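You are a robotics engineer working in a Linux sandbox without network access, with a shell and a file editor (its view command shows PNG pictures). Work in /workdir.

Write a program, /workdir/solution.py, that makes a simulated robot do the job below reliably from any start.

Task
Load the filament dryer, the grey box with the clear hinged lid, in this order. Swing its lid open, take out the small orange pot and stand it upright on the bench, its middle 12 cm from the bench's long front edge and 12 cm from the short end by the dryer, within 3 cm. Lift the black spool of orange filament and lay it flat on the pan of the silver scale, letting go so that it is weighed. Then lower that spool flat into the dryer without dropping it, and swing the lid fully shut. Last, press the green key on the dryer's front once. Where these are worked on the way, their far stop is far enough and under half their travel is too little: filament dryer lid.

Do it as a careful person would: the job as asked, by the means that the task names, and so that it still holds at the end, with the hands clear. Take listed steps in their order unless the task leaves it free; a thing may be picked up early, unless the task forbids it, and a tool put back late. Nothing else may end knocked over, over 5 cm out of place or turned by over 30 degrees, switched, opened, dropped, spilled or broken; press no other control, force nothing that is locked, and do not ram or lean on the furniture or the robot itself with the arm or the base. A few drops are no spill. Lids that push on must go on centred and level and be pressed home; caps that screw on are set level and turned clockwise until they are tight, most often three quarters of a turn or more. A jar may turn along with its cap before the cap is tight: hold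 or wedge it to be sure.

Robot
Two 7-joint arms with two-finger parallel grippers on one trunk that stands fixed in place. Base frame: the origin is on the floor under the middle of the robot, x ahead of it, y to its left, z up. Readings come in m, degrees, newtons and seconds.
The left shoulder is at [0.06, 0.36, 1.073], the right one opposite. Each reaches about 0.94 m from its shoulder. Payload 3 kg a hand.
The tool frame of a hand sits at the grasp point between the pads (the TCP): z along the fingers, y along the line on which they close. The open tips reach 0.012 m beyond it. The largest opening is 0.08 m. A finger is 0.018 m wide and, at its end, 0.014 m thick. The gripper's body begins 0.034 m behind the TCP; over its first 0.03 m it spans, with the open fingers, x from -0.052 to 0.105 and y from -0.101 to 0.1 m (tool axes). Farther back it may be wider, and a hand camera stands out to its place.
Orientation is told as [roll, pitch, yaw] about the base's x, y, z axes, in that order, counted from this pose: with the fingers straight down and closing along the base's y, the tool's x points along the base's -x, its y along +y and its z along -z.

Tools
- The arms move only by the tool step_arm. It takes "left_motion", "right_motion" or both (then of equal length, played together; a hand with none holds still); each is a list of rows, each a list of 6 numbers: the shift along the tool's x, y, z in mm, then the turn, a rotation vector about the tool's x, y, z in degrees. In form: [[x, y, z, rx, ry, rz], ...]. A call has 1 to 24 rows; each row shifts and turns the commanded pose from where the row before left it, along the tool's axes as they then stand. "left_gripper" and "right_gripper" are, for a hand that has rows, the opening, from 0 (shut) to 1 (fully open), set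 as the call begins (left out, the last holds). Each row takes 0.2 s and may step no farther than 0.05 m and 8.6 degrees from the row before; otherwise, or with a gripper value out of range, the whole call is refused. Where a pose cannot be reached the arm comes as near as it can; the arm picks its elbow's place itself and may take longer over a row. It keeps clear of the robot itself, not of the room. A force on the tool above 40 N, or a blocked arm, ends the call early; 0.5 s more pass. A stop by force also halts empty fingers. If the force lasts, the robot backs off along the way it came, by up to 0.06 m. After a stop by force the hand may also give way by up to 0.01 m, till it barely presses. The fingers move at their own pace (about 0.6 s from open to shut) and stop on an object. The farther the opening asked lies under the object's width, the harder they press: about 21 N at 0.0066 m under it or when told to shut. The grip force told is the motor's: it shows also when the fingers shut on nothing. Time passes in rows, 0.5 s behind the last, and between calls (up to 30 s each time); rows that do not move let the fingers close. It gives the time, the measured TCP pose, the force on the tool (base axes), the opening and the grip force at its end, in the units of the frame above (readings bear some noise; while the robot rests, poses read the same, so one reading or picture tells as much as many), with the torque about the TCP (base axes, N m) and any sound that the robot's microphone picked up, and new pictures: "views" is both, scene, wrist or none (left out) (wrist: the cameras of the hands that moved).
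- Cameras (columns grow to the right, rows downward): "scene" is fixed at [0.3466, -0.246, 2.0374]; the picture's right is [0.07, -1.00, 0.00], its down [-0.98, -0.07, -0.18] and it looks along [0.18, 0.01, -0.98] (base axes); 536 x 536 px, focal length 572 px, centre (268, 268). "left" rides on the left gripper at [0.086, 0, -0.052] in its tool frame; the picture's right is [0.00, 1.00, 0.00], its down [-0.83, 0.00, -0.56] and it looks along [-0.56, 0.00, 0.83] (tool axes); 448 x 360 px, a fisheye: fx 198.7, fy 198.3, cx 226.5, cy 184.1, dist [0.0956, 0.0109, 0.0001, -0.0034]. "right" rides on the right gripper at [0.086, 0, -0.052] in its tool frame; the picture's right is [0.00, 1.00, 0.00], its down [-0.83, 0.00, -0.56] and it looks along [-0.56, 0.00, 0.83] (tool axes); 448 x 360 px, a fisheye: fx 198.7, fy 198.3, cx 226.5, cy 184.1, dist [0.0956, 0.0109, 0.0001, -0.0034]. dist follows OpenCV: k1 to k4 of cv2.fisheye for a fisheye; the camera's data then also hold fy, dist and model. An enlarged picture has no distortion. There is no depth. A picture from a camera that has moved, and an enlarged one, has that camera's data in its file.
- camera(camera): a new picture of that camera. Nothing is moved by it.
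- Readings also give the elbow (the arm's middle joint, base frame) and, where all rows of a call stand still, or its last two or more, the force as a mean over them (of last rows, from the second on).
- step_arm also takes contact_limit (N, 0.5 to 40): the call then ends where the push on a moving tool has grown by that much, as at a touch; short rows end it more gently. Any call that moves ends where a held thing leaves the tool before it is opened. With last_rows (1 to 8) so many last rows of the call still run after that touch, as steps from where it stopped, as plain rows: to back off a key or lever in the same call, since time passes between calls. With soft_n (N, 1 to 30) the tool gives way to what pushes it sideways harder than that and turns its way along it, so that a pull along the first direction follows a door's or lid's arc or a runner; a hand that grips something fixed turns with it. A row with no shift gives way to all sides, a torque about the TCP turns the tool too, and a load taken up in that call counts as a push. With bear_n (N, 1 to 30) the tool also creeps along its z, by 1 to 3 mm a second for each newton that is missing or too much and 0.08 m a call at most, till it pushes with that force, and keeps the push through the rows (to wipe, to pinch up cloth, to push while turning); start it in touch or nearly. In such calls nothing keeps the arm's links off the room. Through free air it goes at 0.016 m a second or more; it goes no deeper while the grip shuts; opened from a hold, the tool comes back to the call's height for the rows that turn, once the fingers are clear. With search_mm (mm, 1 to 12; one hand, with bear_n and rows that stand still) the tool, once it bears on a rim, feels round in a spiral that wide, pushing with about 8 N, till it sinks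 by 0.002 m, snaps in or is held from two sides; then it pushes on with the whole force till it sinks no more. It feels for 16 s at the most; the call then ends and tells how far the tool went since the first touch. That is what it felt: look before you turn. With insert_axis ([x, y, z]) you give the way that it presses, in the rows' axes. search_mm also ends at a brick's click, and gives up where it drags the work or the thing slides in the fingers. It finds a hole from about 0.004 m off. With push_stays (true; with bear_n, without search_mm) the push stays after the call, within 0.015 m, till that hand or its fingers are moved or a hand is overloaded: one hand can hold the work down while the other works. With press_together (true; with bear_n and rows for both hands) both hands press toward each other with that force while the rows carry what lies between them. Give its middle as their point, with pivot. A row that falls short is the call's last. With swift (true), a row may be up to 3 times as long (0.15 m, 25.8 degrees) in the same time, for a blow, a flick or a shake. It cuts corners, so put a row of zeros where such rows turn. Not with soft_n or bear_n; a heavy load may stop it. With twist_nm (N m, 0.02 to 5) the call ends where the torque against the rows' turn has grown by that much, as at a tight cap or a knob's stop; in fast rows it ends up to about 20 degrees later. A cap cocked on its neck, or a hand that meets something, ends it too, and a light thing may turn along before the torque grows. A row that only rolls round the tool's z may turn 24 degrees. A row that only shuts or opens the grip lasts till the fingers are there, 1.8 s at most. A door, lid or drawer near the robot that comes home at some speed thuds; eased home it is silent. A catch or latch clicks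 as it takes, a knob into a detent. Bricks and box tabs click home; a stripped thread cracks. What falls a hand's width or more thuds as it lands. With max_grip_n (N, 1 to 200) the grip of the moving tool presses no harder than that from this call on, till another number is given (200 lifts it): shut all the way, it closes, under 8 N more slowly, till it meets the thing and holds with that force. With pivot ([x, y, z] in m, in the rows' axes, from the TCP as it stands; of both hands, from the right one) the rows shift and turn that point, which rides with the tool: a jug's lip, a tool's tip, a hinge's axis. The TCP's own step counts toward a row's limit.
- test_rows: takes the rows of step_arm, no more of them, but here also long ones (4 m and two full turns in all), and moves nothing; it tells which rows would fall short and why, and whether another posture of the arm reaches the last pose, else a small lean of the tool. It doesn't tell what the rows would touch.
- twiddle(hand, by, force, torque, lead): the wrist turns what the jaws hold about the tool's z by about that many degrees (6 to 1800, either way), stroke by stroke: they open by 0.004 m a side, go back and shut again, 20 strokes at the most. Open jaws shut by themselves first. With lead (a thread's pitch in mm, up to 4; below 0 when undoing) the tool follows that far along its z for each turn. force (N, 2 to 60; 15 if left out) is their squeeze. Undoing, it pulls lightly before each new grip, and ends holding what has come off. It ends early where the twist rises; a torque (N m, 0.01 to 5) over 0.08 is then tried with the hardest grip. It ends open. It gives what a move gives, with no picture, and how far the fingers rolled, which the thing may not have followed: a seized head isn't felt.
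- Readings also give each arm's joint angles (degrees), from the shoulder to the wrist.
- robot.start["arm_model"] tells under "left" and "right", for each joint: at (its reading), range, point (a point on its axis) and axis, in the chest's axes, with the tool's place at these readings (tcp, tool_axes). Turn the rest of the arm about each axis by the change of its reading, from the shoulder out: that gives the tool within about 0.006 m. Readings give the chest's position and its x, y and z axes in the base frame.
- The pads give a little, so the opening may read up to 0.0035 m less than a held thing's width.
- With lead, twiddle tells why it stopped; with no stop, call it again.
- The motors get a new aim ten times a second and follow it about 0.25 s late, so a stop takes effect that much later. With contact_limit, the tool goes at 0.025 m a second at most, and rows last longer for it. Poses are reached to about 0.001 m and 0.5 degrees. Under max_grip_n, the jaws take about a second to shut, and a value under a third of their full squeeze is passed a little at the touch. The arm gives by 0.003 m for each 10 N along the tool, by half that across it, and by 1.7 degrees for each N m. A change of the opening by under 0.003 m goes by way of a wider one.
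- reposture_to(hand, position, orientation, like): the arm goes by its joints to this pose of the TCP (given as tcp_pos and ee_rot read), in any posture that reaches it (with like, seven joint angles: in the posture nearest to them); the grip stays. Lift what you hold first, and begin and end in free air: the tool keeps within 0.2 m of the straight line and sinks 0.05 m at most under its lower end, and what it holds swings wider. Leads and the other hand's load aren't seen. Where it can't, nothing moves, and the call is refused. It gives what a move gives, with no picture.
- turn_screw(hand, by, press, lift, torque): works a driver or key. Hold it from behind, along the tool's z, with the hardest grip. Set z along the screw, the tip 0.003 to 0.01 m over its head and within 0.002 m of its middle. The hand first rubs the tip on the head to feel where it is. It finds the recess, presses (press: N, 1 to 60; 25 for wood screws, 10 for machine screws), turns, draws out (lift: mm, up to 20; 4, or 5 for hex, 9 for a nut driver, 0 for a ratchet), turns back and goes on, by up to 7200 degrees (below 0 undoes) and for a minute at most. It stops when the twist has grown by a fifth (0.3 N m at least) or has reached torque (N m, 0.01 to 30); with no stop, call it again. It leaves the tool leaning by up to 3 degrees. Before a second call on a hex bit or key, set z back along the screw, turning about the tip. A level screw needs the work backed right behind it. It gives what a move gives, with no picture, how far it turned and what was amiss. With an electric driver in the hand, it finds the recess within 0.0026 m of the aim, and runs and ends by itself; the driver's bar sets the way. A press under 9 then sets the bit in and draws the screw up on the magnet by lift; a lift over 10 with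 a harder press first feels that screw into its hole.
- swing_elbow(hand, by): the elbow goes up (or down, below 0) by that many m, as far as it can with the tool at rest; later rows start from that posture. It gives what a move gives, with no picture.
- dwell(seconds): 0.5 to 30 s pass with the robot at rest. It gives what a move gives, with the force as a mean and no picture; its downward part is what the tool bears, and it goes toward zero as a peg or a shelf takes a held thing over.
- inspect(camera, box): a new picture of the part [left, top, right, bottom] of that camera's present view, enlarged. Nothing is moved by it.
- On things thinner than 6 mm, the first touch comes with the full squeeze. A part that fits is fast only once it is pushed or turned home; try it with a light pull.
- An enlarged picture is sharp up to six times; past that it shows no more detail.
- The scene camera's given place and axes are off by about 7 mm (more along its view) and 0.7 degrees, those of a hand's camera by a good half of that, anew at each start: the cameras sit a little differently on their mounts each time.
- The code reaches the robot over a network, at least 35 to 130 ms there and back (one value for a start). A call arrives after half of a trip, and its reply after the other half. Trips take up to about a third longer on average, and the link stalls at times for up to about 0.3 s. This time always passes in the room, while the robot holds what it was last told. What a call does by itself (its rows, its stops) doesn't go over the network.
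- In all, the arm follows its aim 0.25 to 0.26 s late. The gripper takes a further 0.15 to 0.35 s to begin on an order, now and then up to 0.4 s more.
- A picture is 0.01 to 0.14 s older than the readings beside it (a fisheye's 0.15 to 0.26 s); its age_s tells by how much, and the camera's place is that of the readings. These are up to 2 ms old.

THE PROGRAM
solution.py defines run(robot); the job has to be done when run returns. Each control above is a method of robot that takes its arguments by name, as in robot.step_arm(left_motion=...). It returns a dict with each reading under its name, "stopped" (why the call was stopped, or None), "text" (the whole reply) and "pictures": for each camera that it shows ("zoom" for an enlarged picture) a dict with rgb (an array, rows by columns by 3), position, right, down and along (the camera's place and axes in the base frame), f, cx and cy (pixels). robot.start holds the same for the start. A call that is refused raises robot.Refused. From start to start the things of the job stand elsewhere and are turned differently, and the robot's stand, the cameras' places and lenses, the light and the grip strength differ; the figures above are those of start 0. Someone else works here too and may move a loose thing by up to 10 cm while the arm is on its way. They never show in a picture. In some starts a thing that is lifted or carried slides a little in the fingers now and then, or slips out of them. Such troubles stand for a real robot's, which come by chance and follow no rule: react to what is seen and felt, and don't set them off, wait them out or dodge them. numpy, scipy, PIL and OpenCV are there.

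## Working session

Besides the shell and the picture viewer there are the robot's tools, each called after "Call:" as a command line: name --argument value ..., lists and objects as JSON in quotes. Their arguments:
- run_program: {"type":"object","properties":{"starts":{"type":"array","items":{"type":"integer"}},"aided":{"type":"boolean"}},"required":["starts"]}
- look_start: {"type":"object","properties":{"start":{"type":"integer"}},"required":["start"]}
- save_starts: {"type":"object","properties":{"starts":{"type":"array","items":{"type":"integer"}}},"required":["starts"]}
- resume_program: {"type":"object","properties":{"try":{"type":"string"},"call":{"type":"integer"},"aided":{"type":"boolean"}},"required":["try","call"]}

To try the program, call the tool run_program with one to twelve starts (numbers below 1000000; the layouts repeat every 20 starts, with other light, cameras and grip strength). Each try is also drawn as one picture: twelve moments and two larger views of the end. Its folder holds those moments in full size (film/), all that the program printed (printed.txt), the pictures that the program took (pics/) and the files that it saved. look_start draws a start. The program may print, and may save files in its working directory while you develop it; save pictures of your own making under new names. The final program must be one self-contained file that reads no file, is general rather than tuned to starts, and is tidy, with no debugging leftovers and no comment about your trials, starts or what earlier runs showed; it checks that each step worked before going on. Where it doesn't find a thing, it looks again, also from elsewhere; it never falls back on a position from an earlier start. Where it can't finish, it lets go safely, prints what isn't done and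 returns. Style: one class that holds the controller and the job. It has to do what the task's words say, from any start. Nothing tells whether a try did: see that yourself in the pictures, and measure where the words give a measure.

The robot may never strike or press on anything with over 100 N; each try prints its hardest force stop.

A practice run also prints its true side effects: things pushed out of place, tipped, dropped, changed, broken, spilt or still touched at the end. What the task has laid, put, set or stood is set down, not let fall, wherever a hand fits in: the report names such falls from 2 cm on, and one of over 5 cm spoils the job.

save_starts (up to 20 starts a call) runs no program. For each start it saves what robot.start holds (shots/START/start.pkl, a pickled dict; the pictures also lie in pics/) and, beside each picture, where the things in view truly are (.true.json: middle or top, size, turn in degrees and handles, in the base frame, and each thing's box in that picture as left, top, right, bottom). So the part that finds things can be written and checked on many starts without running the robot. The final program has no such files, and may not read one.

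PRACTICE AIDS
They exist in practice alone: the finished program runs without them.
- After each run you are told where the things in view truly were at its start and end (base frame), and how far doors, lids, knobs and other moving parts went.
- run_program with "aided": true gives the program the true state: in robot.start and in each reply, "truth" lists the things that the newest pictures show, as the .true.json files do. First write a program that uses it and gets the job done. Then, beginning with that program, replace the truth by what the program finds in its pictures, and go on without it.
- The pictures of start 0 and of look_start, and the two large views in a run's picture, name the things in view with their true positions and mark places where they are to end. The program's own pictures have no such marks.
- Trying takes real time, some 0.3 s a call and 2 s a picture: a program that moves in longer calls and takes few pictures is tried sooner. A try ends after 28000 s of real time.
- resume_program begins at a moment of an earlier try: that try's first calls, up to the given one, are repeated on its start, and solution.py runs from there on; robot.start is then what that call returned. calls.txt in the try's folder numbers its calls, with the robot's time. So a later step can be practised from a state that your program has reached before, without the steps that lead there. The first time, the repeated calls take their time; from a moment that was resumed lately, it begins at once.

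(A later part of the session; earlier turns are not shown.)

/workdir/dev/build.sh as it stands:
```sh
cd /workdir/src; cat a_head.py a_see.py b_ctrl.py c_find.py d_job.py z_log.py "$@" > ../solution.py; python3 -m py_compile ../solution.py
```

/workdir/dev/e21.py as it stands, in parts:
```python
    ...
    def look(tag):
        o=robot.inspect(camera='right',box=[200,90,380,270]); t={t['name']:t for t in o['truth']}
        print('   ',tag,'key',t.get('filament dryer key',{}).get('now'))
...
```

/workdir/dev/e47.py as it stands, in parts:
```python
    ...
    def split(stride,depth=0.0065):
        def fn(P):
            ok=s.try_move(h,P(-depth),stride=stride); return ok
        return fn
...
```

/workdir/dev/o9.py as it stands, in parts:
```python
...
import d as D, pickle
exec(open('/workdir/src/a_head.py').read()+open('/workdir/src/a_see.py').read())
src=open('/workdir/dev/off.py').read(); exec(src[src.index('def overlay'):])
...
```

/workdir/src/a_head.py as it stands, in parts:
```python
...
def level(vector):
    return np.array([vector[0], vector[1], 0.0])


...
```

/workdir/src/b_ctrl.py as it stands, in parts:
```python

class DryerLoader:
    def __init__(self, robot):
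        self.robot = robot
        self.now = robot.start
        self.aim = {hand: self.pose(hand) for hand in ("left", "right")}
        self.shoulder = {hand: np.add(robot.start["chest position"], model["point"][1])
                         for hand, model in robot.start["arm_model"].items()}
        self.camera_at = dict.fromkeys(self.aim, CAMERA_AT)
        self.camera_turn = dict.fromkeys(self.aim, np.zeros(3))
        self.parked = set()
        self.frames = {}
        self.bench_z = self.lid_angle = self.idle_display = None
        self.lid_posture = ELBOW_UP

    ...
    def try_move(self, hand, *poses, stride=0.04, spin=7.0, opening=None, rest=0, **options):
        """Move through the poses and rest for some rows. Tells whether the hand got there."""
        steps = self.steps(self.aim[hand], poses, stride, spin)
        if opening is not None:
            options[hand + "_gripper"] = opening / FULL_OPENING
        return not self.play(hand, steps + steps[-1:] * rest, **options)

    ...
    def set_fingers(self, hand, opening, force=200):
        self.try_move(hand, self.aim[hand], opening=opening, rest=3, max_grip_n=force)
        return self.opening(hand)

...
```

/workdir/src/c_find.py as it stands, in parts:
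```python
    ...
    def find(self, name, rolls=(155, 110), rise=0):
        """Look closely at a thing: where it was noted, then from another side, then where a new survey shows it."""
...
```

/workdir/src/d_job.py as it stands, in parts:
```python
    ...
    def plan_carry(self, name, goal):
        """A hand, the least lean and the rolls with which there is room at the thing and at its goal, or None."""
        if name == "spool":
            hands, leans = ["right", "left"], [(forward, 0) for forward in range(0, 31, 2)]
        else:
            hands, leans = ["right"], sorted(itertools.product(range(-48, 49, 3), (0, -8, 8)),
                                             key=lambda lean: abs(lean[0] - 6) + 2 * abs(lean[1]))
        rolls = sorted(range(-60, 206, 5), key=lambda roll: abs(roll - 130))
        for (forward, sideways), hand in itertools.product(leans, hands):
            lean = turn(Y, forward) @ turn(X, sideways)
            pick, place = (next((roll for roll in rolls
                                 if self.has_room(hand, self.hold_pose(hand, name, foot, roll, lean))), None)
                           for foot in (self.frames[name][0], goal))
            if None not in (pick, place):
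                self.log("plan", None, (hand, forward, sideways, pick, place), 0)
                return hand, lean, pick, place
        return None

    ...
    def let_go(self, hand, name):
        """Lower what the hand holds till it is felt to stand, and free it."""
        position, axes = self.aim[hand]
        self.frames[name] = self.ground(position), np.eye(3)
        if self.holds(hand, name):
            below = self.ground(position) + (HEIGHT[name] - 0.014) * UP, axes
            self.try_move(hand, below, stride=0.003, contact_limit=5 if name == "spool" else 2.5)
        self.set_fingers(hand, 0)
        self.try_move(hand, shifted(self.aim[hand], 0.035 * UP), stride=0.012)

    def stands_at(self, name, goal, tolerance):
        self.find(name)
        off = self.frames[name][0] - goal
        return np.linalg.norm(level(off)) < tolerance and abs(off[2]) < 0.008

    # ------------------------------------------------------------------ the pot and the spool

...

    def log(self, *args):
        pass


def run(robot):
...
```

Call:
run_program --starts '[1,2,6,17,13]' --aided true

```text
start 1: the program ran to its end; ended at 412 s after 181 calls; force stops 0; side effects: none; picture: runs/051_start1/film.png
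truly, at the start (base frame, m): filament dryer lid middle [0.901, -0.434, 0.879], turned to -0.0 degrees (shut 0.0, open 100.0); printed desiccant pot middle [0.877, -0.41, 0.824], turned -135.0 degrees; bench front strip top [1.004, 0.552, 0.76], turned -135.0 degrees; part-used orange filament spool middle [0.62, 0.18, 0.792], turned -155.0 degrees; kitchen scale pan top [0.819, -0.041, 0.778], turned -135.0 degrees; filament dryer well top [0.905, -0.438, 0.794], turned -135.0 degrees; filament dryer key middle [0.752, -0.387, 0.823], slid to -0.0 (shut 0.0, open 0.003)
truly, at the end (base frame, m): filament dryer lid middle [0.901, -0.434, 0.879], turned to -0.0 degrees (shut 0.0, open 100.0); printed desiccant pot middle [0.412, -0.028, 0.79], turned -114.0 degrees; bench front strip top [1.004, 0.552, 0.76], turned -135.0 degrees; part-used orange filament spool middle [0.905, -0.438, 0.826], turned -134.0 degrees; kitchen scale pan top [0.819, -0.041, 0.778], turned -135.0 degrees; filament dryer well top [0.905, -0.438, 0.794], turned -135.0 degrees; filament dryer key middle [0.752, -0.387, 0.823], slid to -0.0 (shut 0.0, open 0.003); cleaning cloth middle [0.587, -0.212, 0.763], its own corners [[0.58, -0.104, 0.761], [0.575, -0.109, 0.763], [0.579, -0.111, 0.764], [0.583, -0.111, 0.766]], 27% lying open; marker pen cap middle [0.703, -0.33, 0.769], turned 51.0 degrees
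truly, parts that move: filament dryer lid turns from 0 (shut) to 100 (open) degrees: -0 at the start, -0 to 84.7 on the way, -0 at the end; filament dryer key slides from 0 (shut) to 3 (open) mm: -0 at the start, -0 to 3 on the way, -0 at the end; kitchen scale tare button slides from 0 (shut) to 2 (open) mm: -0 at the start, -0 to -0 on the way, -0 at the end
case ('pot', 0, 0.4)
Trouble: the pot slipped from the fingers.
The dryer is loaded and switched on.

start 2: the program ran to its end; ended at 403 s after 184 calls; force stops 0; side effects: bead pot was dropped, not set down; printed desiccant pot was let fall 5 cm into its place; picture: runs/051_start2/film.png
truly, at the start (base frame, m): filament dryer lid middle [0.901, -0.434, 0.879], turned to -0.0 degrees (shut 0.0, open 100.0); printed desiccant pot middle [0.877, -0.41, 0.824], turned -135.0 degrees; bench front strip top [1.004, 0.552, 0.76], turned -135.0 degrees; part-used orange filament spool middle [0.633, 0.22, 0.792], turned 21.0 degrees; kitchen scale pan top [0.819, -0.041, 0.778], turned -135.0 degrees; filament dryer well top [0.905, -0.438, 0.794], turned -135.0 degrees; filament dryer key middle [0.752, -0.387, 0.823], slid to -0.0 (shut 0.0, open 0.003)
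truly, at the end (base frame, m): filament dryer lid middle [0.901, -0.434, 0.879], turned to -0.0 degrees (shut 0.0, open 100.0); printed desiccant pot middle [0.408, -0.028, 0.79], turned -109.0 degrees; bench front strip top [1.004, 0.552, 0.76], turned -135.0 degrees; part-used orange filament spool middle [0.905, -0.438, 0.826], turned 38.0 degrees; kitchen scale pan top [0.819, -0.041, 0.778], turned -135.0 degrees; filament dryer well top [0.905, -0.438, 0.794], turned -135.0 degrees; filament dryer key middle [0.752, -0.387, 0.823], slid to -0.0 (shut 0.0, open 0.003); cleaning cloth middle [0.587, -0.212, 0.763], its own corners [[0.58, -0.104, 0.761], [0.575, -0.109, 0.763], [0.579, -0.111, 0.764], [0.583, -0.111, 0.766]], 27% lying open; marker pen cap middle [0.703, -0.329, 0.769], turned 51.0 degrees
truly, parts that move: filament dryer lid turns from 0 (shut) to 100 (open) degrees: -0 at the start, -0 to 84 on the way, -0 at the end; filament dryer key slides from 0 (shut) to 3 (open) mm: -0 at the start, -0 to 3 on the way, -0 at the end; kitchen scale tare button slides from 0 (shut) to 2 (open) mm: -0 at the start, -0 to -0 on the way, -0 at the end
case ('pot', 4, 0.8)
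Trouble: the pot slipped from the fingers.
The dryer is loaded and switched on.

start 6: the program ran to its end; ended at 416 s after 183 calls; force stops 0; side effects: none; picture: runs/051_start6/film.png
truly, at the start (base frame, m): filament dryer lid middle [0.901, -0.434, 0.879], turned to -0.0 degrees (shut 0.0, open 100.0); printed desiccant pot middle [0.877, -0.41, 0.824], turned -135.0 degrees; bench front strip top [1.004, 0.552, 0.76], turned -135.0 degrees; part-used orange filament spool middle [0.584, 0.157, 0.792], turned -141.0 degrees; kitchen scale pan top [0.819, -0.041, 0.778], turned -135.0 degrees; filament dryer key middle [0.752, -0.387, 0.823], slid to -0.0 (shut 0.0, open 0.003)
truly, at the end (base frame, m): filament dryer lid middle [0.901, -0.434, 0.879], turned to -0.0 degrees (shut 0.0, open 100.0); printed desiccant pot middle [0.413, -0.029, 0.79], turned -118.0 degrees; bench front strip top [1.004, 0.552, 0.76], turned -135.0 degrees; part-used orange filament spool middle [0.907, -0.434, 0.826], turned -122.0 degrees; kitchen scale pan top [0.819, -0.041, 0.778], turned -135.0 degrees; filament dryer well top [0.905, -0.438, 0.794], turned -135.0 degrees; filament dryer key middle [0.752, -0.387, 0.823], slid to -0.0 (shut 0.0, open 0.003); cleaning cloth middle [0.587, -0.212, 0.763], its own corners [[0.58, -0.104, 0.761], [0.575, -0.109, 0.763], [0.579, -0.111, 0.764], [0.583, -0.111, 0.766]], 27% lying open; marker pen cap middle [0.703, -0.329, 0.769], turned 51.0 degrees
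truly, parts that move: filament dryer lid turns from 0 (shut) to 100 (open) degrees: -0 at the start, -0 to 84.7 on the way, -0 at the end; filament dryer key slides from 0 (shut) to 3 (open) mm: -0 at the start, -0 to 3 on the way, -0 at the end; kitchen scale tare button slides from 0 (shut) to 2 (open) mm: -0 at the start, -0 to -0 on the way, -0 at the end
case ('spool', 0, 0.5)
Trouble: the spool slipped from the fingers.
The dryer is loaded and switched on.

start 17: the program ran to its end; ended at 400 s after 171 calls; force stops 0; side effects: none; picture: runs/051_start17/film.png
truly, at the start (base frame, m): filament dryer lid middle [0.901, -0.434, 0.879], turned to -0.0 degrees (shut 0.0, open 100.0); printed desiccant pot middle [0.877, -0.41, 0.824], turned -135.0 degrees; bench front strip top [1.004, 0.552, 0.76], turned -135.0 degrees; part-used orange filament spool middle [0.59, 0.161, 0.792], turned 155.0 degrees; kitchen scale pan top [0.819, -0.041, 0.778], turned -135.0 degrees; filament dryer well top [0.905, -0.438, 0.794], turned -135.0 degrees; filament dryer key middle [0.752, -0.387, 0.823], slid to -0.0 (shut 0.0, open 0.003)
truly, at the end (base frame, m): filament dryer lid middle [0.901, -0.434, 0.879], turned to -0.0 degrees (shut 0.0, open 100.0); printed desiccant pot middle [0.414, -0.029, 0.79], turned -130.0 degrees; bench front strip top [1.004, 0.552, 0.76], turned -135.0 degrees; part-used orange filament spool middle [0.902, -0.441, 0.826], turned 169.0 degrees; kitchen scale pan top [0.819, -0.041, 0.778], turned -135.0 degrees; filament dryer well top [0.905, -0.438, 0.794], turned -135.0 degrees; filament dryer key middle [0.752, -0.387, 0.823], slid to -0.0 (shut 0.0, open 0.003); cleaning cloth middle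 [0.587, -0.212, 0.763], its own corners [[0.58, -0.104, 0.761], [0.575, -0.109, 0.763], [0.579, -0.111, 0.764], [0.583, -0.111, 0.766]], 27% lying open; marker pen cap middle [0.703, -0.329, 0.769], turned 51.0 degrees
truly, parts that move: filament dryer lid turns from 0 (shut) to 100 (open) degrees: -0 at the start, -0 to 84.2 on the way, -0 at the end; filament dryer key slides from 0 (shut) to 3 (open) mm: -0 at the start, -0 to 3 on the way, -0 at the end; kitchen scale tare button slides from 0 (shut) to 2 (open) mm: -0 at the start, -0 to -0 on the way, -0 at the end
case ('spool', 3, 0.5)
Trouble: the spool slipped from the fingers.
The dryer is loaded and switched on.

start 13: the program ran to its end; ended at 454 s after 200 calls; force stops 0; side effects: none; picture: runs/051_start13/film.png
truly, at the start (base frame, m): filament dryer lid middle [0.901, -0.434, 0.879], turned to -0.0 degrees (shut 0.0, open 100.0); printed desiccant pot middle [0.877, -0.41, 0.824], turned -135.0 degrees; bench front strip top [1.004, 0.552, 0.76], turned -135.0 degrees; part-used orange filament spool middle [0.604, 0.195, 0.792], turned 139.0 degrees; kitchen scale pan top [0.819, -0.041, 0.778], turned -135.0 degrees; filament dryer well top [0.905, -0.438, 0.794], turned -135.0 degrees; filament dryer key middle [0.752, -0.387, 0.823], slid to -0.0 (shut 0.0, open 0.003)
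truly, at the end (base frame, m): filament dryer lid middle [0.901, -0.434, 0.879], turned to -0.0 degrees (shut 0.0, open 100.0); printed desiccant pot middle [0.412, -0.029, 0.79], turned -174.0 degrees; bench front strip top [1.004, 0.552, 0.76], turned -135.0 degrees; part-used orange filament spool middle [0.906, -0.437, 0.826], turned 164.0 degrees; kitchen scale pan top [0.819, -0.041, 0.778], turned -135.0 degrees; filament dryer well top [0.905, -0.438, 0.794], turned -135.0 degrees; filament dryer key middle [0.752, -0.387, 0.823], slid to -0.0 (shut 0.0, open 0.003); cleaning cloth middle [0.587, -0.212, 0.763], its own corners [[0.58, -0.104, 0.761], [0.575, -0.109, 0.763], [0.579, -0.111, 0.764], [0.583, -0.111, 0.766]], 27% lying open; marker pen cap middle [0.703, -0.329, 0.769], turned 51.0 degrees
truly, parts that move: filament dryer lid turns from 0 (shut) to 100 (open) degrees: -0 at the start, -0 to 84.8 on the way, -0 at the end; filament dryer key slides from 0 (shut) to 3 (open) mm: -0 at the start, -0 to 3 on the way, -0 at the end; kitchen scale tare button slides from 0 (shut) to 2 (open) mm: -0 at the start, -0 to -0 on the way, -0 at the end
case ('pot', 1, 0.3)
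Trouble: the pot slipped from the fingers.
The dryer is loaded and switched on.
```

```bash
cd /workdir; python3 - <<'EOF'
p='src/d_job.py'; s=open(p).read()
s=s.replace('''            self.try_move(hand, below, stride=0.003, contact_limit=5 if name == "spool" else 2.5)
        self.set_fingers(hand, 0)
''','''            self.try_move(hand, below, stride=0.003, contact_limit=5 if name == "spool" else 2.5)
            self.fallen.discard(name)
        else:
            self.fallen.add(name)
        self.set_fingers(hand, 0)
''')
s=s.replace('''    def stands_at(self, name, goal, tolerance):
        self.find(name)
        off = self.frames[name][0] - goal
        return np.linalg.norm(level(off)) < tolerance and abs(off[2]) < 0.008
''','''    def stands_at(self, name, goal, tolerance):
        """Whether a new look shows the thing at the goal. One that fell there has yet to be set down."""
        self.find(name)
        off = self.frames[name][0] - goal
        return np.linalg.norm(level(off)) < tolerance and abs(off[2]) < 0.008 and name not in self.fallen
''')
open(p,'w').write(s)
p='src/b_ctrl.py'; s=open(p).read()
s=s.replace('''class DryerLoader:
    def __init__''','''class DryerLoader:
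    """Moves the arms, finds the things with the hands' cameras and does the job, checking each step by a look."""

    def __init__''')
s=s.replace("        self.parked = set()\n","        self.parked, self.fallen = set(), set()\n")
open(p,'w').write(s)
EOF
cat > dev/final.py <<'EOF'
import re
s=''.join(open('/workdir/src/'+f).read() for f in ('a_head.py','a_see.py','b_ctrl.py','c_find.py','d_job.py'))
s=s.replace('''
    def log(self, *args):
        pass
''','')
s='\n'.join(l for l in s.split('\n') if 'self.log(' not in l)
open('/workdir/solution.py','w').write(s)
EOF
python3 dev/final.py; python3 -m py_compile solution.py; wc solution.py; grep -n -i -E 'log\b|truth|spy|debug|start [0-9]|print\(' solution.py; awk 'length>120' solution.py
python3 - <<'EOF'
import ast,re,collections
src=open('/workdir/solution.py').read(); t=ast.parse(src)
names=[n.name for n in ast.walk(t) if isinstance(n,ast.FunctionDef)]+[x.id for n in t.body if isinstance(n,ast.Assign) for tg in n.targets for x in ast.walk(tg) if isinstance(x,ast.Name)]
print('used once:',[n for n in names if len(re.findall(r'\b'+n+r'\b',src))<2])
EOF
sed -n '/def pick_up/,$p' solution.py
```

```text
  962  5640 48561 solution.py
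168:    """The colours, on a log scale, in which a view shows a table of points; NaN out of its sight."""
180:    return np.log(np.maximum(colours, 0) + 20)
928:                print(f"Trouble: {trouble}.")
958:        print("Not done: " + "; ".join(undone) if undone else "The dryer is loaded and switched on.")
used once: ['__init__']
    def pick_up(self, name, goal):
        """Hold the thing from inside with spread fingers. Gives the plan for carrying it."""
        seen_twice = False
        for _ in range(3):
            plan = self.plan_carry(name, goal)
            if not plan:
                raise RuntimeError(f"the {name} cannot be carried to its place within one arm's reach")
            hand, lean, pick, _ = plan
            grasp = self.hold_pose(hand, name, self.seat(name), pick, lean)
            self.travel(hand, shifted(grasp, 0.035 * UP), 0)
            if seen_twice or self.still_there(name, self.snap(hand)):
                break
            seen_twice = self.stands_at(name, self.frames[name][0], 0.004)
        else:
            raise RuntimeError(f"the {name} is not where it was seen")
        self.move(hand, shifted(grasp, 0.025 * UP))
        self.settle(hand)
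        self.move(hand, grasp, stride=0.004, contact_limit=4)
        self.set_fingers(hand, SPREAD[name] + STRAIN[name])
        if not self.holds(hand, name):
            self.set_fingers(hand, 0)
            raise RuntimeError(f"the fingers did not get hold of the {name}")
        return plan

    def seat(self, name):
        """Where the thing stands: on the ground under it, unless it was seen well off that."""
        seen = self.frames[name][0]
        return self.ground(seen) if abs(self.ground(seen) - seen)[2] < 0.007 else seen

    def way_out(self, foot):
        """Places for the foot of a carried thing from above where it stands to the open bench."""
        low = level(foot) + UP * (self.bench_z + CARRY_HEIGHT)
        x, y, _ = within(self.frames["dryer"], foot)
        if max(abs(x), abs(y)) > 0.24:
            return [low]
        return [self.on_dryer(point) for point in ([x, y, WELL_RIM + 0.02], [x / 2, 0.2, WELL_RIM + 0.02],
                                                   [x / 2, 0.28, CARRY_HEIGHT + 0.03])]

    def carry(self, name, goal):
        """Set the thing down at the goal. If something is in the way, it is put back."""
        hand, lean, pick, place = self.pick_up(name, goal)
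        out, back = self.way_out(self.frames[name][0]), self.way_out(goal)[::-1]
        stops = [(foot, pick) for foot in out] + [((out[-1] + back[0]) / 2, (pick + place) / 2)]
        route = [self.hold_pose(hand, name, *stop, lean) for stop in stops + [(foot, place) for foot in back]]
        passed = []
        try:
            for pose in route:
                self.move(hand, pose, stride=0.025 if passed else 0.012, spin=5)
                if not self.holds(hand, name):
                    raise RuntimeError(f"the {name} slipped from the fingers")
                passed.append(pose)
            self.settle(hand)
            self.move(hand, self.hold_pose(hand, name, goal + 0.018 * UP, place, lean), contact_limit=4)
        except RuntimeError:
            if passed and self.holds(hand, name):
                self.try_move(hand, *passed[::-1], stride=0.02, spin=5)
            raise
        finally:
            self.let_go(hand, name)

    def let_go(self, hand, name):
        """Lower what the hand holds till it is felt to stand, and free it."""
        position, axes = self.aim[hand]
        self.frames[name] = self.ground(position), np.eye(3)
        if self.holds(hand, name):
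            below = self.ground(position) + (HEIGHT[name] - 0.014) * UP, axes
            self.try_move(hand, below, stride=0.003, contact_limit=5 if name == "spool" else 2.5)
            self.fallen.discard(name)
        else:
            self.fallen.add(name)
        self.set_fingers(hand, 0)
        self.try_move(hand, shifted(self.aim[hand], 0.035 * UP), stride=0.012)

    def stands_at(self, name, goal, tolerance):
        """Whether a new look shows the thing at the goal. One that fell there has yet to be set down."""
        self.find(name)
        off = self.frames[name][0] - goal
        return np.linalg.norm(level(off)) < tolerance and abs(off[2]) < 0.008 and name not in self.fallen

    # ------------------------------------------------------------------ the pot and the spool

    def pot_goal(self):
        return point_of(self.frames["bench corner"], [POT_FROM_EDGES, POT_FROM_EDGES, 0])

    def pan(self):
        """The middle of the pan, a little away from the scale's key."""
        return point_of(self.frames["scale"], [0.002, -0.005, PAN_HEIGHT])

    def pot_stands(self):
        return self.stands_at("pot", self.pot_goal(), 0.015)

    def pot_still_stands(self):
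        return self.stands_at("pot", self.pot_goal(), 0.026)

    def spool_is_on_scale(self):
        return self.stands_at("spool", self.pan(), 0.015)

    def spool_is_in_dryer(self):
        return self.stands_at("spool", self.on_dryer(WELL_FLOOR * UP), 0.02)

    def keep_lid_open(self):
        if not self.achieve(self.lid_is_open, self.open_lid):
            raise RuntimeError("the lid does not stay open")

    def stand_pot(self):
        if self.in_well(self.frames["pot"][0]):
            self.keep_lid_open()
        self.carry("pot", self.pot_goal())

    def weigh_spool(self):
        if np.linalg.norm(self.frames["spool"][0] - self.pan()) > 0.16:
            self.find("scale")
        if self.plan_carry("spool", self.pan()):
            self.carry("spool", self.pan())
            self.now = self.robot.dwell(seconds=2)
        else:  # no one hand reaches both places: bring it nearer along the bench's front edge
            self.carry("spool", self.pot_goal() + 0.3 * unit(level(self.frames["spool"][0] - self.pot_goal())))

    def load_spool(self):
        self.keep_lid_open()
        self.carry("spool", self.on_dryer(WELL_FLOOR * UP))

    # ------------------------------------------------------------------ the key

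    def key_pose(self, rise):
        """The outer corner of one fingertip above the key, the hand leaning away from the box."""
        left, front, _ = self.frames["dryer"][1].T
        axes = turn(front, -15) @ turn(left, -40) @ tool_axes(-UP, front)
        return self.on_dryer(KEY + rise * UP) - axes @ KEY_FINGER, axes

    def dryer_is_on(self):
        """Whether the display has changed since it was first read."""
        self.find("dryer")
        self.travel("right", self.key_pose(0.05), KEY_OPENING)
        grid = DISPLAY + np.arange(-42, 43)[None, :, None] * 0.001 * X + np.arange(-11, 12)[:, None, None] * 0.001 * Y
        origin, axes = self.frames["dryer"]
        display = np.nan_to_num(shades(self.snap("right"), origin + grid @ axes.T)[..., 0]).astype("f")
        if self.idle_display is None:
            self.idle_display = display[3:-3, 3:-3]
        likeness = cv2.matchTemplate(display, self.idle_display, cv2.TM_CCOEFF_NORMED).max()
        return likeness < 0.7

    def press_key(self):
        self.move("right", self.key_pose(0.02), stride=0.015, rest=1)
        self.settle("right")
        self.move("right", self.key_pose(0.005), contact_limit=4)
        down = self.aim["right"][1].T @ -UP
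        self.play("right", [self.aim["right"]] * 5, bear_n=10, insert_axis=down.tolist())
        self.aim["right"] = self.pose("right")
        self.move("right", self.key_pose(0.05), stride=0.03)

    # ------------------------------------------------------------------ the job

    def achieve(self, is_done, act):
        """Act till a look shows that it is done. Tells whether it is."""
        for attempt in range(ATTEMPTS + 1):
            try:
                if is_done():
                    return True
                if attempt < ATTEMPTS:
                    act()
            except (RuntimeError, ValueError, self.robot.Refused) as trouble:
                print(f"Trouble: {trouble}.")
                self.get_clear()
        return False

    def get_clear(self):
        for hand in set(self.aim) - self.parked:
            self.aim[hand] = self.pose(hand)
            self.try_move(hand, shifted(self.aim[hand], -0.04 * self.aim[hand][1][:, 2]), contact_limit=15)

    def hands_are_parked(self):
        return self.parked == set(self.aim)

    def park_hands(self):
        for hand in self.aim:
            self.park(hand)

    def run(self):
        job = [("find the things", self.knows_the_bench, self.look_round),
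               ("open the lid", self.lid_is_open, self.open_lid),
               ("stand the pot on the bench", self.pot_stands, self.stand_pot),
               ("weigh the spool", self.spool_is_on_scale, self.weigh_spool),
               ("put the spool in the dryer", self.spool_is_in_dryer, self.load_spool),
               ("shut the lid", self.lid_is_shut, self.shut_lid),
               ("check the pot", self.pot_still_stands, self.stand_pot),
               ("press the key", self.dryer_is_on, self.press_key)]
        while job and self.achieve(*job[0][1:]):
            job.pop(0)
        undone = [step[0] for step in job]
        if not self.achieve(self.hands_are_parked, self.park_hands):
            undone.append("take the hands away")
        print("Not done: " + "; ".join(undone) if undone else "The dryer is loaded and switched on.")


def run(robot):
    DryerLoader(robot).run()
```

Call:
run_program --starts '[100,101,102,103,104,105,106,107,108,109]' --aided false

```text
start 100: the program ran to its end; ended at 381 s after 163 calls; force stops 0; side effects: none; picture: runs/052_start100/film.png
truly, at the start (base frame, m): filament dryer lid middle [0.866, -0.47, 0.879], turned to -0.0 degrees (shut 0.0, open 100.0); printed desiccant pot middle [0.842, -0.445, 0.824], turned -135.0 degrees; bench front strip top [0.969, 0.516, 0.76], turned -135.0 degrees; part-used orange filament spool middle [0.543, 0.109, 0.792], turned 171.0 degrees; kitchen scale pan top [0.783, -0.076, 0.778], turned -135.0 degrees; filament dryer key middle [0.716, -0.422, 0.823], slid to -0.0 (shut 0.0, open 0.003)
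truly, at the end (base frame, m): filament dryer lid middle [0.866, -0.47, 0.879], turned to -0.0 degrees (shut 0.0, open 100.0); printed desiccant pot middle [0.378, -0.062, 0.79], turned -86.0 degrees; bench front strip top [0.969, 0.516, 0.76], turned -135.0 degrees; part-used orange filament spool middle [0.87, -0.475, 0.826], turned 157.0 degrees; kitchen scale pan top [0.783, -0.076, 0.778], turned -135.0 degrees; filament dryer well top [0.87, -0.474, 0.794], turned -135.0 degrees; filament dryer key middle [0.716, -0.422, 0.823], slid to -0.0 (shut 0.0, open 0.003); cleaning cloth middle [0.552, -0.247, 0.763], its own corners [[0.545, -0.14, 0.761], [0.54, -0.144, 0.763], [0.543, -0.146, 0.764], [0.548, -0.147, 0.766]], 27% lying open; marker pen cap middle [0.667, -0.365, 0.769], turned 51.0 degrees
truly, parts that move: filament dryer lid turns from 0 (shut) to 100 (open) degrees: -0 at the start, -0 to 83.8 on the way, -0 at the end; filament dryer key slides from 0 (shut) to 3 (open) mm: -0 at the start, -0 to 3 on the way, -0 at the end; kitchen scale tare button slides from 0 (shut) to 2 (open) mm: -0 at the start, -0 to -0 on the way, -0 at the end
The dryer is loaded and switched on.

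start 101: the program ran to its end; ended at 516 s after 197 calls; force stops 0; side effects: none; picture: runs/052_start101/film.png
truly, at the start (base frame, m): filament dryer lid middle [0.901, -0.434, 0.879], turned to -0.0 degrees (shut 0.0, open 100.0); printed desiccant pot middle [0.877, -0.41, 0.824], turned -135.0 degrees; bench front strip top [1.004, 0.552, 0.76], turned -135.0 degrees; part-used orange filament spool middle [0.62, 0.18, 0.792], turned -155.0 degrees; kitchen scale pan top [0.819, -0.041, 0.778], turned -135.0 degrees; filament dryer well top [0.905, -0.438, 0.794], turned -135.0 degrees; filament dryer key middle [0.752, -0.387, 0.823], slid to -0.0 (shut 0.0, open 0.003)
truly, at the end (base frame, m): filament dryer lid middle [0.901, -0.434, 0.879], turned to -0.0 degrees (shut 0.0, open 100.0); printed desiccant pot middle [0.877, -0.41, 0.824], turned -135.0 degrees; bench front strip top [1.004, 0.552, 0.76], turned -135.0 degrees; part-used orange filament spool middle [0.62, 0.18, 0.792], turned -155.0 degrees; kitchen scale pan top [0.819, -0.041, 0.778], turned -135.0 degrees; filament dryer well top [0.905, -0.438, 0.794], turned -135.0 degrees; filament dryer key middle [0.752, -0.387, 0.823], slid to -0.0 (shut 0.0, open 0.003); cleaning cloth middle [0.587, -0.212, 0.763], its own corners [[0.58, -0.104, 0.761], [0.575, -0.109, 0.763], [0.579, -0.111, 0.764], [0.583, -0.111, 0.766]], 27% lying open; marker pen cap middle [0.703, -0.33, 0.769], turned 51.0 degrees
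truly, parts that move: filament dryer lid turns from 0 (shut) to 100 (open) degrees: -0 at the start, -0 to -0 on the way, -0 at the end; filament dryer key slides from 0 (shut) to 3 (open) mm: -0 at the start, -0 to -0 on the way, -0 at the end; kitchen scale tare button slides from 0 (shut) to 2 (open) mm: -0 at the start, -0 to -0 on the way, -0 at the end
Trouble: the dryer was not found.
Trouble: the dryer was not found.
Trouble: row 1 steps farther than a row can; nothing moved.
Trouble: row 1 steps farther than a row can; nothing moved.
Trouble: row 1 steps farther than a row can; nothing moved.
Trouble: row 1 steps farther than a row can; nothing moved.
Trouble: row 1 steps farther than a row can; nothing moved.
Not done: open the lid; stand the pot on the bench; weigh the spool; put the spool in the dryer; shut the lid; check the pot; press the key

start 102: the program ran to its end; ended at 390 s after 167 calls; force stops 0; side effects: none; picture: runs/052_start102/film.png
truly, at the start (base frame, m): filament dryer lid middle [0.901, -0.434, 0.879], turned to -0.0 degrees (shut 0.0, open 100.0); printed desiccant pot middle [0.877, -0.41, 0.824], turned -135.0 degrees; bench front strip top [1.004, 0.552, 0.76], turned -135.0 degrees; part-used orange filament spool middle [0.633, 0.22, 0.792], turned 21.0 degrees; kitchen scale pan top [0.819, -0.041, 0.778], turned -135.0 degrees; filament dryer well top [0.905, -0.438, 0.794], turned -135.0 degrees; filament dryer key middle [0.752, -0.387, 0.823], slid to -0.0 (shut 0.0, open 0.003)
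truly, at the end (base frame, m): filament dryer lid middle [0.901, -0.434, 0.879], turned to -0.0 degrees (shut 0.0, open 100.0); printed desiccant pot middle [0.412, -0.028, 0.79], turned -113.0 degrees; bench front strip top [1.004, 0.552, 0.76], turned -135.0 degrees; part-used orange filament spool middle [0.903, -0.439, 0.826], turned 40.0 degrees; kitchen scale pan top [0.819, -0.041, 0.778], turned -135.0 degrees; filament dryer well top [0.905, -0.438, 0.794], turned -135.0 degrees; filament dryer key middle [0.752, -0.387, 0.823], slid to -0.0 (shut 0.0, open 0.003); cleaning cloth middle [0.587, -0.212, 0.763], its own corners [[0.58, -0.104, 0.761], [0.575, -0.109, 0.763], [0.579, -0.111, 0.764], [0.583, -0.111, 0.766]], 27% lying open; marker pen cap middle [0.703, -0.329, 0.769], turned 51.0 degrees
truly, parts that move: filament dryer lid turns from 0 (shut) to 100 (open) degrees: -0 at the start, -0 to 84.2 on the way, -0 at the end; filament dryer key slides from 0 (shut) to 3 (open) mm: -0 at the start, -0 to 3 on the way, -0 at the end; kitchen scale tare button slides from 0 (shut) to 2 (open) mm: -0 at the start, -0 to -0 on the way, -0 at the end
The dryer is loaded and switched on.

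start 103: the program ran to its end; ended at 387 s after 168 calls; force stops 0; side effects: none; picture: runs/052_start103/film.png
truly, at the start (base frame, m): filament dryer lid middle [0.901, -0.434, 0.879], turned to -0.0 degrees (shut 0.0, open 100.0); printed desiccant pot middle [0.877, -0.41, 0.824], turned -135.0 degrees; bench front strip top [1.004, 0.552, 0.76], turned -135.0 degrees; part-used orange filament spool middle [0.667, 0.3, 0.792], turned -45.0 degrees; kitchen scale pan top [0.819, -0.041, 0.778], turned -135.0 degrees; filament dryer well top [0.905, -0.438, 0.794], turned -135.0 degrees
truly, at the end (base frame, m): filament dryer lid middle [0.901, -0.434, 0.879], turned to -0.0 degrees (shut 0.0, open 100.0); printed desiccant pot middle [0.41, -0.026, 0.79], turned -118.0 degrees; bench front strip top [1.004, 0.552, 0.76], turned -135.0 degrees; part-used orange filament spool middle [0.904, -0.438, 0.826], turned -95.0 degrees; kitchen scale pan top [0.819, -0.041, 0.778], turned -135.0 degrees; filament dryer well top [0.905, -0.438, 0.794], turned -135.0 degrees; filament dryer key middle [0.752, -0.387, 0.823], slid to -0.0 (shut 0.0, open 0.003); cleaning cloth middle [0.587, -0.212, 0.763], its own corners [[0.58, -0.104, 0.761], [0.575, -0.109, 0.763], [0.579, -0.111, 0.764], [0.583, -0.111, 0.766]], 27% lying open; marker pen cap middle [0.703, -0.329, 0.769], turned 51.0 degrees
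truly, parts that move: filament dryer lid turns from 0 (shut) to 100 (open) degrees: -0 at the start, -0 to 84.7 on the way, -0 at the end; filament dryer key slides from 0 (shut) to 3 (open) mm: -0 at the start, -0 to 3 on the way, -0 at the end; kitchen scale tare button slides from 0 (shut) to 2 (open) mm: -0 at the start, -0 to -0 on the way, -0 at the end
The dryer is loaded and switched on.

start 104: the program ran to its end; ended at 388 s after 161 calls; force stops 0; side effects: none; picture: runs/052_start104/film.png
truly, at the start (base frame, m): filament dryer lid middle [0.866, -0.47, 0.879], turned to -0.0 degrees (shut 0.0, open 100.0); printed desiccant pot middle [0.842, -0.445, 0.824], turned -135.0 degrees; bench front strip top [0.969, 0.516, 0.76], turned -135.0 degrees; part-used orange filament spool middle [0.601, 0.157, 0.792], turned 134.0 degrees; kitchen scale pan top [0.783, -0.076, 0.778], turned -135.0 degrees; filament dryer well top [0.87, -0.474, 0.794], turned -135.0 degrees; filament dryer key middle [0.716, -0.422, 0.823], slid to -0.0 (shut 0.0, open 0.003)
truly, at the end (base frame, m): filament dryer lid middle [0.866, -0.47, 0.879], turned to -0.0 degrees (shut 0.0, open 100.0); printed desiccant pot middle [0.377, -0.065, 0.79], turned -85.0 degrees; bench front strip top [0.969, 0.516, 0.76], turned -135.0 degrees; part-used orange filament spool middle [0.869, -0.474, 0.826], turned 125.0 degrees; kitchen scale pan top [0.783, -0.076, 0.778], turned -135.0 degrees; filament dryer well top [0.87, -0.474, 0.794], turned -135.0 degrees; filament dryer key middle [0.716, -0.422, 0.823], slid to -0.0 (shut 0.0, open 0.003); cleaning cloth middle [0.552, -0.247, 0.763], its own corners [[0.545, -0.14, 0.761], [0.54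, -0.144, 0.763], [0.543, -0.146, 0.764], [0.548, -0.147, 0.766]], 27% lying open; marker pen cap middle [0.667, -0.365, 0.769], turned 51.0 degrees
truly, parts that move: filament dryer lid turns from 0 (shut) to 100 (open) degrees: -0 at the start, -0 to 84.3 on the way, -0 at the end; filament dryer key slides from 0 (shut) to 3 (open) mm: -0 at the start, -0 to 3 on the way, -0 at the end; kitchen scale tare button slides from 0 (shut) to 2 (open) mm: -0 at the start, -0 to -0 on the way, -0 at the end
The dryer is loaded and switched on.

start 105: the program ran to its end; ended at 408 s after 174 calls; force stops 0; side effects: none; picture: runs/052_start105/film.png
truly, at the start (base frame, m): filament dryer lid middle [0.901, -0.434, 0.879], turned to -0.0 degrees (shut 0.0, open 100.0); printed desiccant pot middle [0.877, -0.41, 0.824], turned -135.0 degrees; bench front strip top [1.004, 0.552, 0.76], turned -135.0 degrees; part-used orange filament spool middle [0.708, 0.274, 0.792], turned -173.0 degrees; kitchen scale pan top [0.819, -0.041, 0.778], turned -135.0 degrees; filament dryer well top [0.905, -0.438, 0.794], turned -135.0 degrees; filament dryer key middle [0.752, -0.387, 0.823], slid to -0.0 (shut 0.0, open 0.003)
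truly, at the end (base frame, m): filament dryer lid middle [0.901, -0.434, 0.879], turned to -0.0 degrees (shut 0.0, open 100.0); printed desiccant pot middle [0.412, -0.028, 0.79], turned -119.0 degrees; bench front strip top [1.004, 0.552, 0.76], turned -135.0 degrees; part-used orange filament spool middle [0.902, -0.44, 0.826], turned 115.0 degrees; kitchen scale pan top [0.819, -0.041, 0.778], turned -135.0 degrees; filament dryer well top [0.905, -0.438, 0.794], turned -135.0 degrees; filament dryer key middle [0.752, -0.387, 0.823], slid to -0.0 (shut 0.0, open 0.003); cleaning cloth middle [0.587, -0.212, 0.763], its own corners [[0.58, -0.104, 0.761], [0.575, -0.109, 0.763], [0.579, -0.111, 0.764], [0.583, -0.111, 0.766]], 27% lying open; marker pen cap middle [0.703, -0.329, 0.769], turned 51.0 degrees
truly, parts that move: filament dryer lid turns from 0 (shut) to 100 (open) degrees: -0 at the start, -0 to 84.3 on the way, -0 at the end; filament dryer key slides from 0 (shut) to 3 (open) mm: -0 at the start, -0 to 3 on the way, -0 at the end; kitchen scale tare button slides from 0 (shut) to 2 (open) mm: -0 at the start, -0 to -0 on the way, -0 at the end
Trouble: the fingers missed the lid's skirt.
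The dryer is loaded and switched on.

start 106: the program ran to its end; ended at 384 s after 161 calls; force stops 0; side effects: none; picture: runs/052_start106/film.png
truly, at the start (base frame, m): filament dryer lid middle [0.901, -0.434, 0.879], turned to -0.0 degrees (shut 0.0, open 100.0); printed desiccant pot middle [0.877, -0.41, 0.824], turned -135.0 degrees; bench front strip top [1.004, 0.552, 0.76], turned -135.0 degrees; part-used orange filament spool middle [0.584, 0.157, 0.792], turned -141.0 degrees; kitchen scale pan top [0.819, -0.041, 0.778], turned -135.0 degrees; filament dryer well top [0.905, -0.438, 0.794], turned -135.0 degrees; filament dryer key middle [0.752, -0.387, 0.823], slid to -0.0 (shut 0.0, open 0.003)
truly, at the end (base frame, m): filament dryer lid middle [0.901, -0.434, 0.879], turned to -0.0 degrees (shut 0.0, open 100.0); printed desiccant pot middle [0.412, -0.029, 0.79], turned -151.0 degrees; bench front strip top [1.004, 0.552, 0.76], turned -135.0 degrees; part-used orange filament spool middle [0.903, -0.44, 0.826], turned -122.0 degrees; kitchen scale pan top [0.819, -0.041, 0.778], turned -135.0 degrees; filament dryer well top [0.905, -0.438, 0.794], turned -135.0 degrees; filament dryer key middle [0.752, -0.387, 0.823], slid to -0.0 (shut 0.0, open 0.003); cleaning cloth middle [0.587, -0.212, 0.763], its own corners [[0.58, -0.104, 0.761], [0.575, -0.109, 0.763], [0.579, -0.111, 0.764], [0.583, -0.111, 0.766]], 27% lying open; marker pen cap middle [0.703, -0.329, 0.769], turned 51.0 degrees
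truly, parts that move: filament dryer lid turns from 0 (shut) to 100 (open) degrees: -0 at the start, -0 to 84.8 on the way, -0 at the end; filament dryer key slides from 0 (shut) to 3 (open) mm: -0 at the start, -0 to 3 on the way, -0 at the end; kitchen scale tare button slides from 0 (shut) to 2 (open) mm: -0 at the start, -0 to -0 on the way, -0 at the end
The dryer is loaded and switched on.

start 107: the program ran to its end; ended at 375 s after 163 calls; force stops 0; side effects: none; picture: runs/052_start107/film.png
truly, at the start (base frame, m): filament dryer lid middle [0.901, -0.434, 0.879], turned to -0.0 degrees (shut 0.0, open 100.0); printed desiccant pot middle [0.877, -0.41, 0.824], turned -135.0 degrees; bench front strip top [1.004, 0.552, 0.76], turned -135.0 degrees; part-used orange filament spool middle [0.529, 0.109, 0.792], turned -52.0 degrees; kitchen scale pan top [0.819, -0.041, 0.778], turned -135.0 degrees; filament dryer well top [0.905, -0.438, 0.794], turned -135.0 degrees; filament dryer key middle [0.752, -0.387, 0.823], slid to -0.0 (shut 0.0, open 0.003)
truly, at the end (base frame, m): filament dryer lid middle [0.901, -0.434, 0.879], turned to -0.0 degrees (shut 0.0, open 100.0); printed desiccant pot middle [0.409, -0.03, 0.79], turned -94.0 degrees; bench front strip top [1.004, 0.552, 0.76], turned -135.0 degrees; part-used orange filament spool middle [0.904, -0.439, 0.826], turned -22.0 degrees; kitchen scale pan top [0.819, -0.041, 0.778], turned -135.0 degrees; filament dryer well top [0.905, -0.438, 0.794], turned -135.0 degrees; filament dryer key middle [0.752, -0.387, 0.823], slid to -0.0 (shut 0.0, open 0.003); cleaning cloth middle [0.587, -0.212, 0.763], its own corners [[0.58, -0.104, 0.761], [0.575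, -0.109, 0.763], [0.579, -0.111, 0.764], [0.583, -0.111, 0.766]], 27% lying open; marker pen cap middle [0.703, -0.33, 0.769], turned 51.0 degrees
truly, parts that move: filament dryer lid turns from 0 (shut) to 100 (open) degrees: -0 at the start, -0 to 84.1 on the way, -0 at the end; filament dryer key slides from 0 (shut) to 3 (open) mm: -0 at the start, -0 to 3 on the way, -0 at the end; kitchen scale tare button slides from 0 (shut) to 2 (open) mm: -0 at the start, -0 to -0 on the way, -0 at the end
The dryer is loaded and switched on.

start 108: the program ran to its end; ended at 383 s after 162 calls; force stops 0; side effects: none; picture: runs/052_start108/film.png
truly, at the start (base frame, m): filament dryer lid middle [0.901, -0.434, 0.879], turned to -0.0 degrees (shut 0.0, open 100.0); printed desiccant pot middle [0.877, -0.41, 0.824], turned -135.0 degrees; bench front strip top [1.004, 0.552, 0.76], turned -135.0 degrees; part-used orange filament spool middle [0.637, 0.216, 0.792], turned -36.0 degrees; kitchen scale pan top [0.819, -0.041, 0.778], turned -135.0 degrees
truly, at the end (base frame, m): filament dryer lid middle [0.901, -0.434, 0.879], turned to -0.0 degrees (shut 0.0, open 100.0); printed desiccant pot middle [0.413, -0.029, 0.79], turned -118.0 degrees; bench front strip top [1.004, 0.552, 0.76], turned -135.0 degrees; part-used orange filament spool middle [0.906, -0.44, 0.826], turned -16.0 degrees; kitchen scale pan top [0.819, -0.041, 0.778], turned -135.0 degrees; filament dryer well top [0.905, -0.438, 0.794], turned -135.0 degrees; filament dryer key middle [0.752, -0.387, 0.823], slid to -0.0 (shut 0.0, open 0.003); cleaning cloth middle [0.587, -0.212, 0.763], its own corners [[0.58, -0.104, 0.761], [0.575, -0.109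, 0.763], [0.579, -0.111, 0.764], [0.583, -0.111, 0.766]], 27% lying open; marker pen cap middle [0.703, -0.329, 0.769], turned 51.0 degrees
truly, parts that move: filament dryer lid turns from 0 (shut) to 100 (open) degrees: -0 at the start, -0 to 84.7 on the way, -0 at the end; filament dryer key slides from 0 (shut) to 3 (open) mm: -0 at the start, -0 to 3 on the way, -0 at the end; kitchen scale tare button slides from 0 (shut) to 2 (open) mm: -0 at the start, -0 to -0 on the way, -0 at the end
The dryer is loaded and switched on.

start 109: the program ran to its end; ended at 377 s after 164 calls; force stops 0; side effects: none; picture: runs/052_start109/film.png
truly, at the start (base frame, m): filament dryer lid middle [0.901, -0.505, 0.879], turned to -0.0 degrees (shut 0.0, open 100.0); printed desiccant pot middle [0.877, -0.481, 0.824], turned -135.0 degrees; bench front strip top [1.004, 0.481, 0.76], turned -135.0 degrees; part-used orange filament spool middle [0.705, 0.214, 0.792], turned -162.0 degrees; kitchen scale pan top [0.819, -0.112, 0.778], turned -135.0 degrees; filament dryer well top [0.905, -0.509, 0.794], turned -135.0 degrees; filament dryer key middle [0.752, -0.457, 0.823], slid to -0.0 (shut 0.0, open 0.003)
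truly, at the end (base frame, m): filament dryer lid middle [0.901, -0.505, 0.879], turned to -0.0 degrees (shut 0.0, open 100.0); printed desiccant pot middle [0.411, -0.098, 0.79], turned -110.0 degrees; bench front strip top [1.004, 0.481, 0.76], turned -135.0 degrees; part-used orange filament spool middle [0.905, -0.511, 0.826], turned 150.0 degrees; kitchen scale pan top [0.819, -0.112, 0.778], turned -135.0 degrees; filament dryer well top [0.905, -0.509, 0.794], turned -135.0 degrees; filament dryer key middle [0.752, -0.457, 0.823], slid to -0.0 (shut 0.0, open 0.003); cleaning cloth middle [0.587, -0.283, 0.763], its own corners [[0.58, -0.175, 0.761], [0.575, -0.179, 0.763], [0.579, -0.181, 0.764], [0.583, -0.182, 0.766]], 27% lying open; marker pen cap middle [0.703, -0.4, 0.769], turned 51.0 degrees
truly, parts that move: filament dryer lid turns from 0 (shut) to 100 (open) degrees: -0 at the start, -0 to 83.6 on the way, -0 at the end; filament dryer key slides from 0 (shut) to 3 (open) mm: -0 at the start, -0 to 3 on the way, -0 at the end; kitchen scale tare button slides from 0 (shut) to 2 (open) mm: -0 at the start, -0 to -0 on the way, -0 at the end
The dryer is loaded and switched on.
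```

```bash
cd /workdir; ls; ls src dev; wc -l src/* solution.py; ls runs | tail -15; ls runs/052_start101 runs/052_start101/pics | head -80; cat runs/052_start101/printed.txt
```

```text
__pycache__
dev
old
pics
runs
shots
solution.py
src
start0
dev:
build.sh
cal.py
d.py
disp.py
e1.py
e10.py
e11.py
e12.py
e2.py
e20.py
e21.py
e22.py
e23.py
e24.py
e25.py
e3.py
e30.py
e31.py
e32.py
e4.py
e40.py
e41.py
e42.py
e43.py
e44.py
e45.py
e46.py
e47.py
e48.py
e49.py
e5.py
e50.py
e51.py
e52.py
e6.py
e7.py
e8.py
e9.py
final.py
geo.py
keystat.py
kh.py
lg.sh
lib.py
m0.png
m1.png
m2.png
m3.png
m4.png
mk.sh
mont.py
o.png
o10.py
o11.py
o12.py
o13.py
o14.py
o15.py
o16.py
o17.py
o18.py
o19.py
o2.py
o3.py
o4.py
o5.py
o6.py
o7.py
o8.py
o9.py
off.py
p1.py
p2.py
s.png
sheet.py
sum.py
t1.py
t2.py
t3.py
t4.py
t5.py
t6.py
truth.py
vis.py

src:
a_head.py
a_see.py
b_ctrl.py
c_find.py
d_job.py
z_log.py
   100 src/a_head.py
   204 src/a_see.py
   172 src/b_ctrl.py
   149 src/c_find.py
   348 src/d_job.py
    38 src/z_log.py
   962 solution.py
  1973 total
051_start1
051_start13
051_start17
051_start2
051_start6
052_start100
052_start101
052_start102
052_start103
052_start104
052_start105
052_start106
052_start107
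052_start108
052_start109
runs/052_start101:
calls.txt
film
film.png
pics
printed.txt
solution.py

runs/052_start101/pics:
000_left.json
000_left.png
000_right.json
000_right.png
000_scene.json
000_scene.png
006_left.json
006_left.png
010_right.json
010_right.png
013_right.json
013_right.png
016_zoom.json
016_zoom.png
018_zoom.json
018_zoom.png
021_zoom.json
021_zoom.png
023_zoom.json
023_zoom.png
027_left.json
027_left.png
031_right.json
031_right.png
034_right.json
034_right.png
037_zoom.json
037_zoom.png
039_zoom.json
039_zoom.png
046_left.json
046_left.png
050_right.json
050_right.png
053_right.json
053_right.png
056_zoom.json
056_zoom.png
058_zoom.json
058_zoom.png
062_left.json
062_left.png
067_right.json
067_right.png
071_right.json
071_right.png
073_zoom.json
073_zoom.png
076_zoom.json
076_zoom.png
081_left.json
081_left.png
086_right.json
086_right.png
089_right.json
089_right.png
092_zoom.json
092_zoom.png
094_zoom.json
094_zoom.png
096_zoom.json
096_zoom.png
100_left.json
100_left.png
104_right.json
104_right.png
106_right.json
106_right.png
110_zoom.json
110_zoom.png
112_zoom.json
Trouble: the dryer was not found.
Trouble: the dryer was not found.
Trouble: row 1 steps farther than a row can; nothing moved.
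Trouble: row 1 steps farther than a row can; nothing moved.
Trouble: row 1 steps farther than a row can; nothing moved.
Trouble: row 1 steps farther than a row can; nothing moved.
Trouble: row 1 steps farther than a row can; nothing moved.
Not done: open the lid; stand the pot on the bench; weigh the spool; put the spool in the dryer; shut the lid; check the pot; press the key
```

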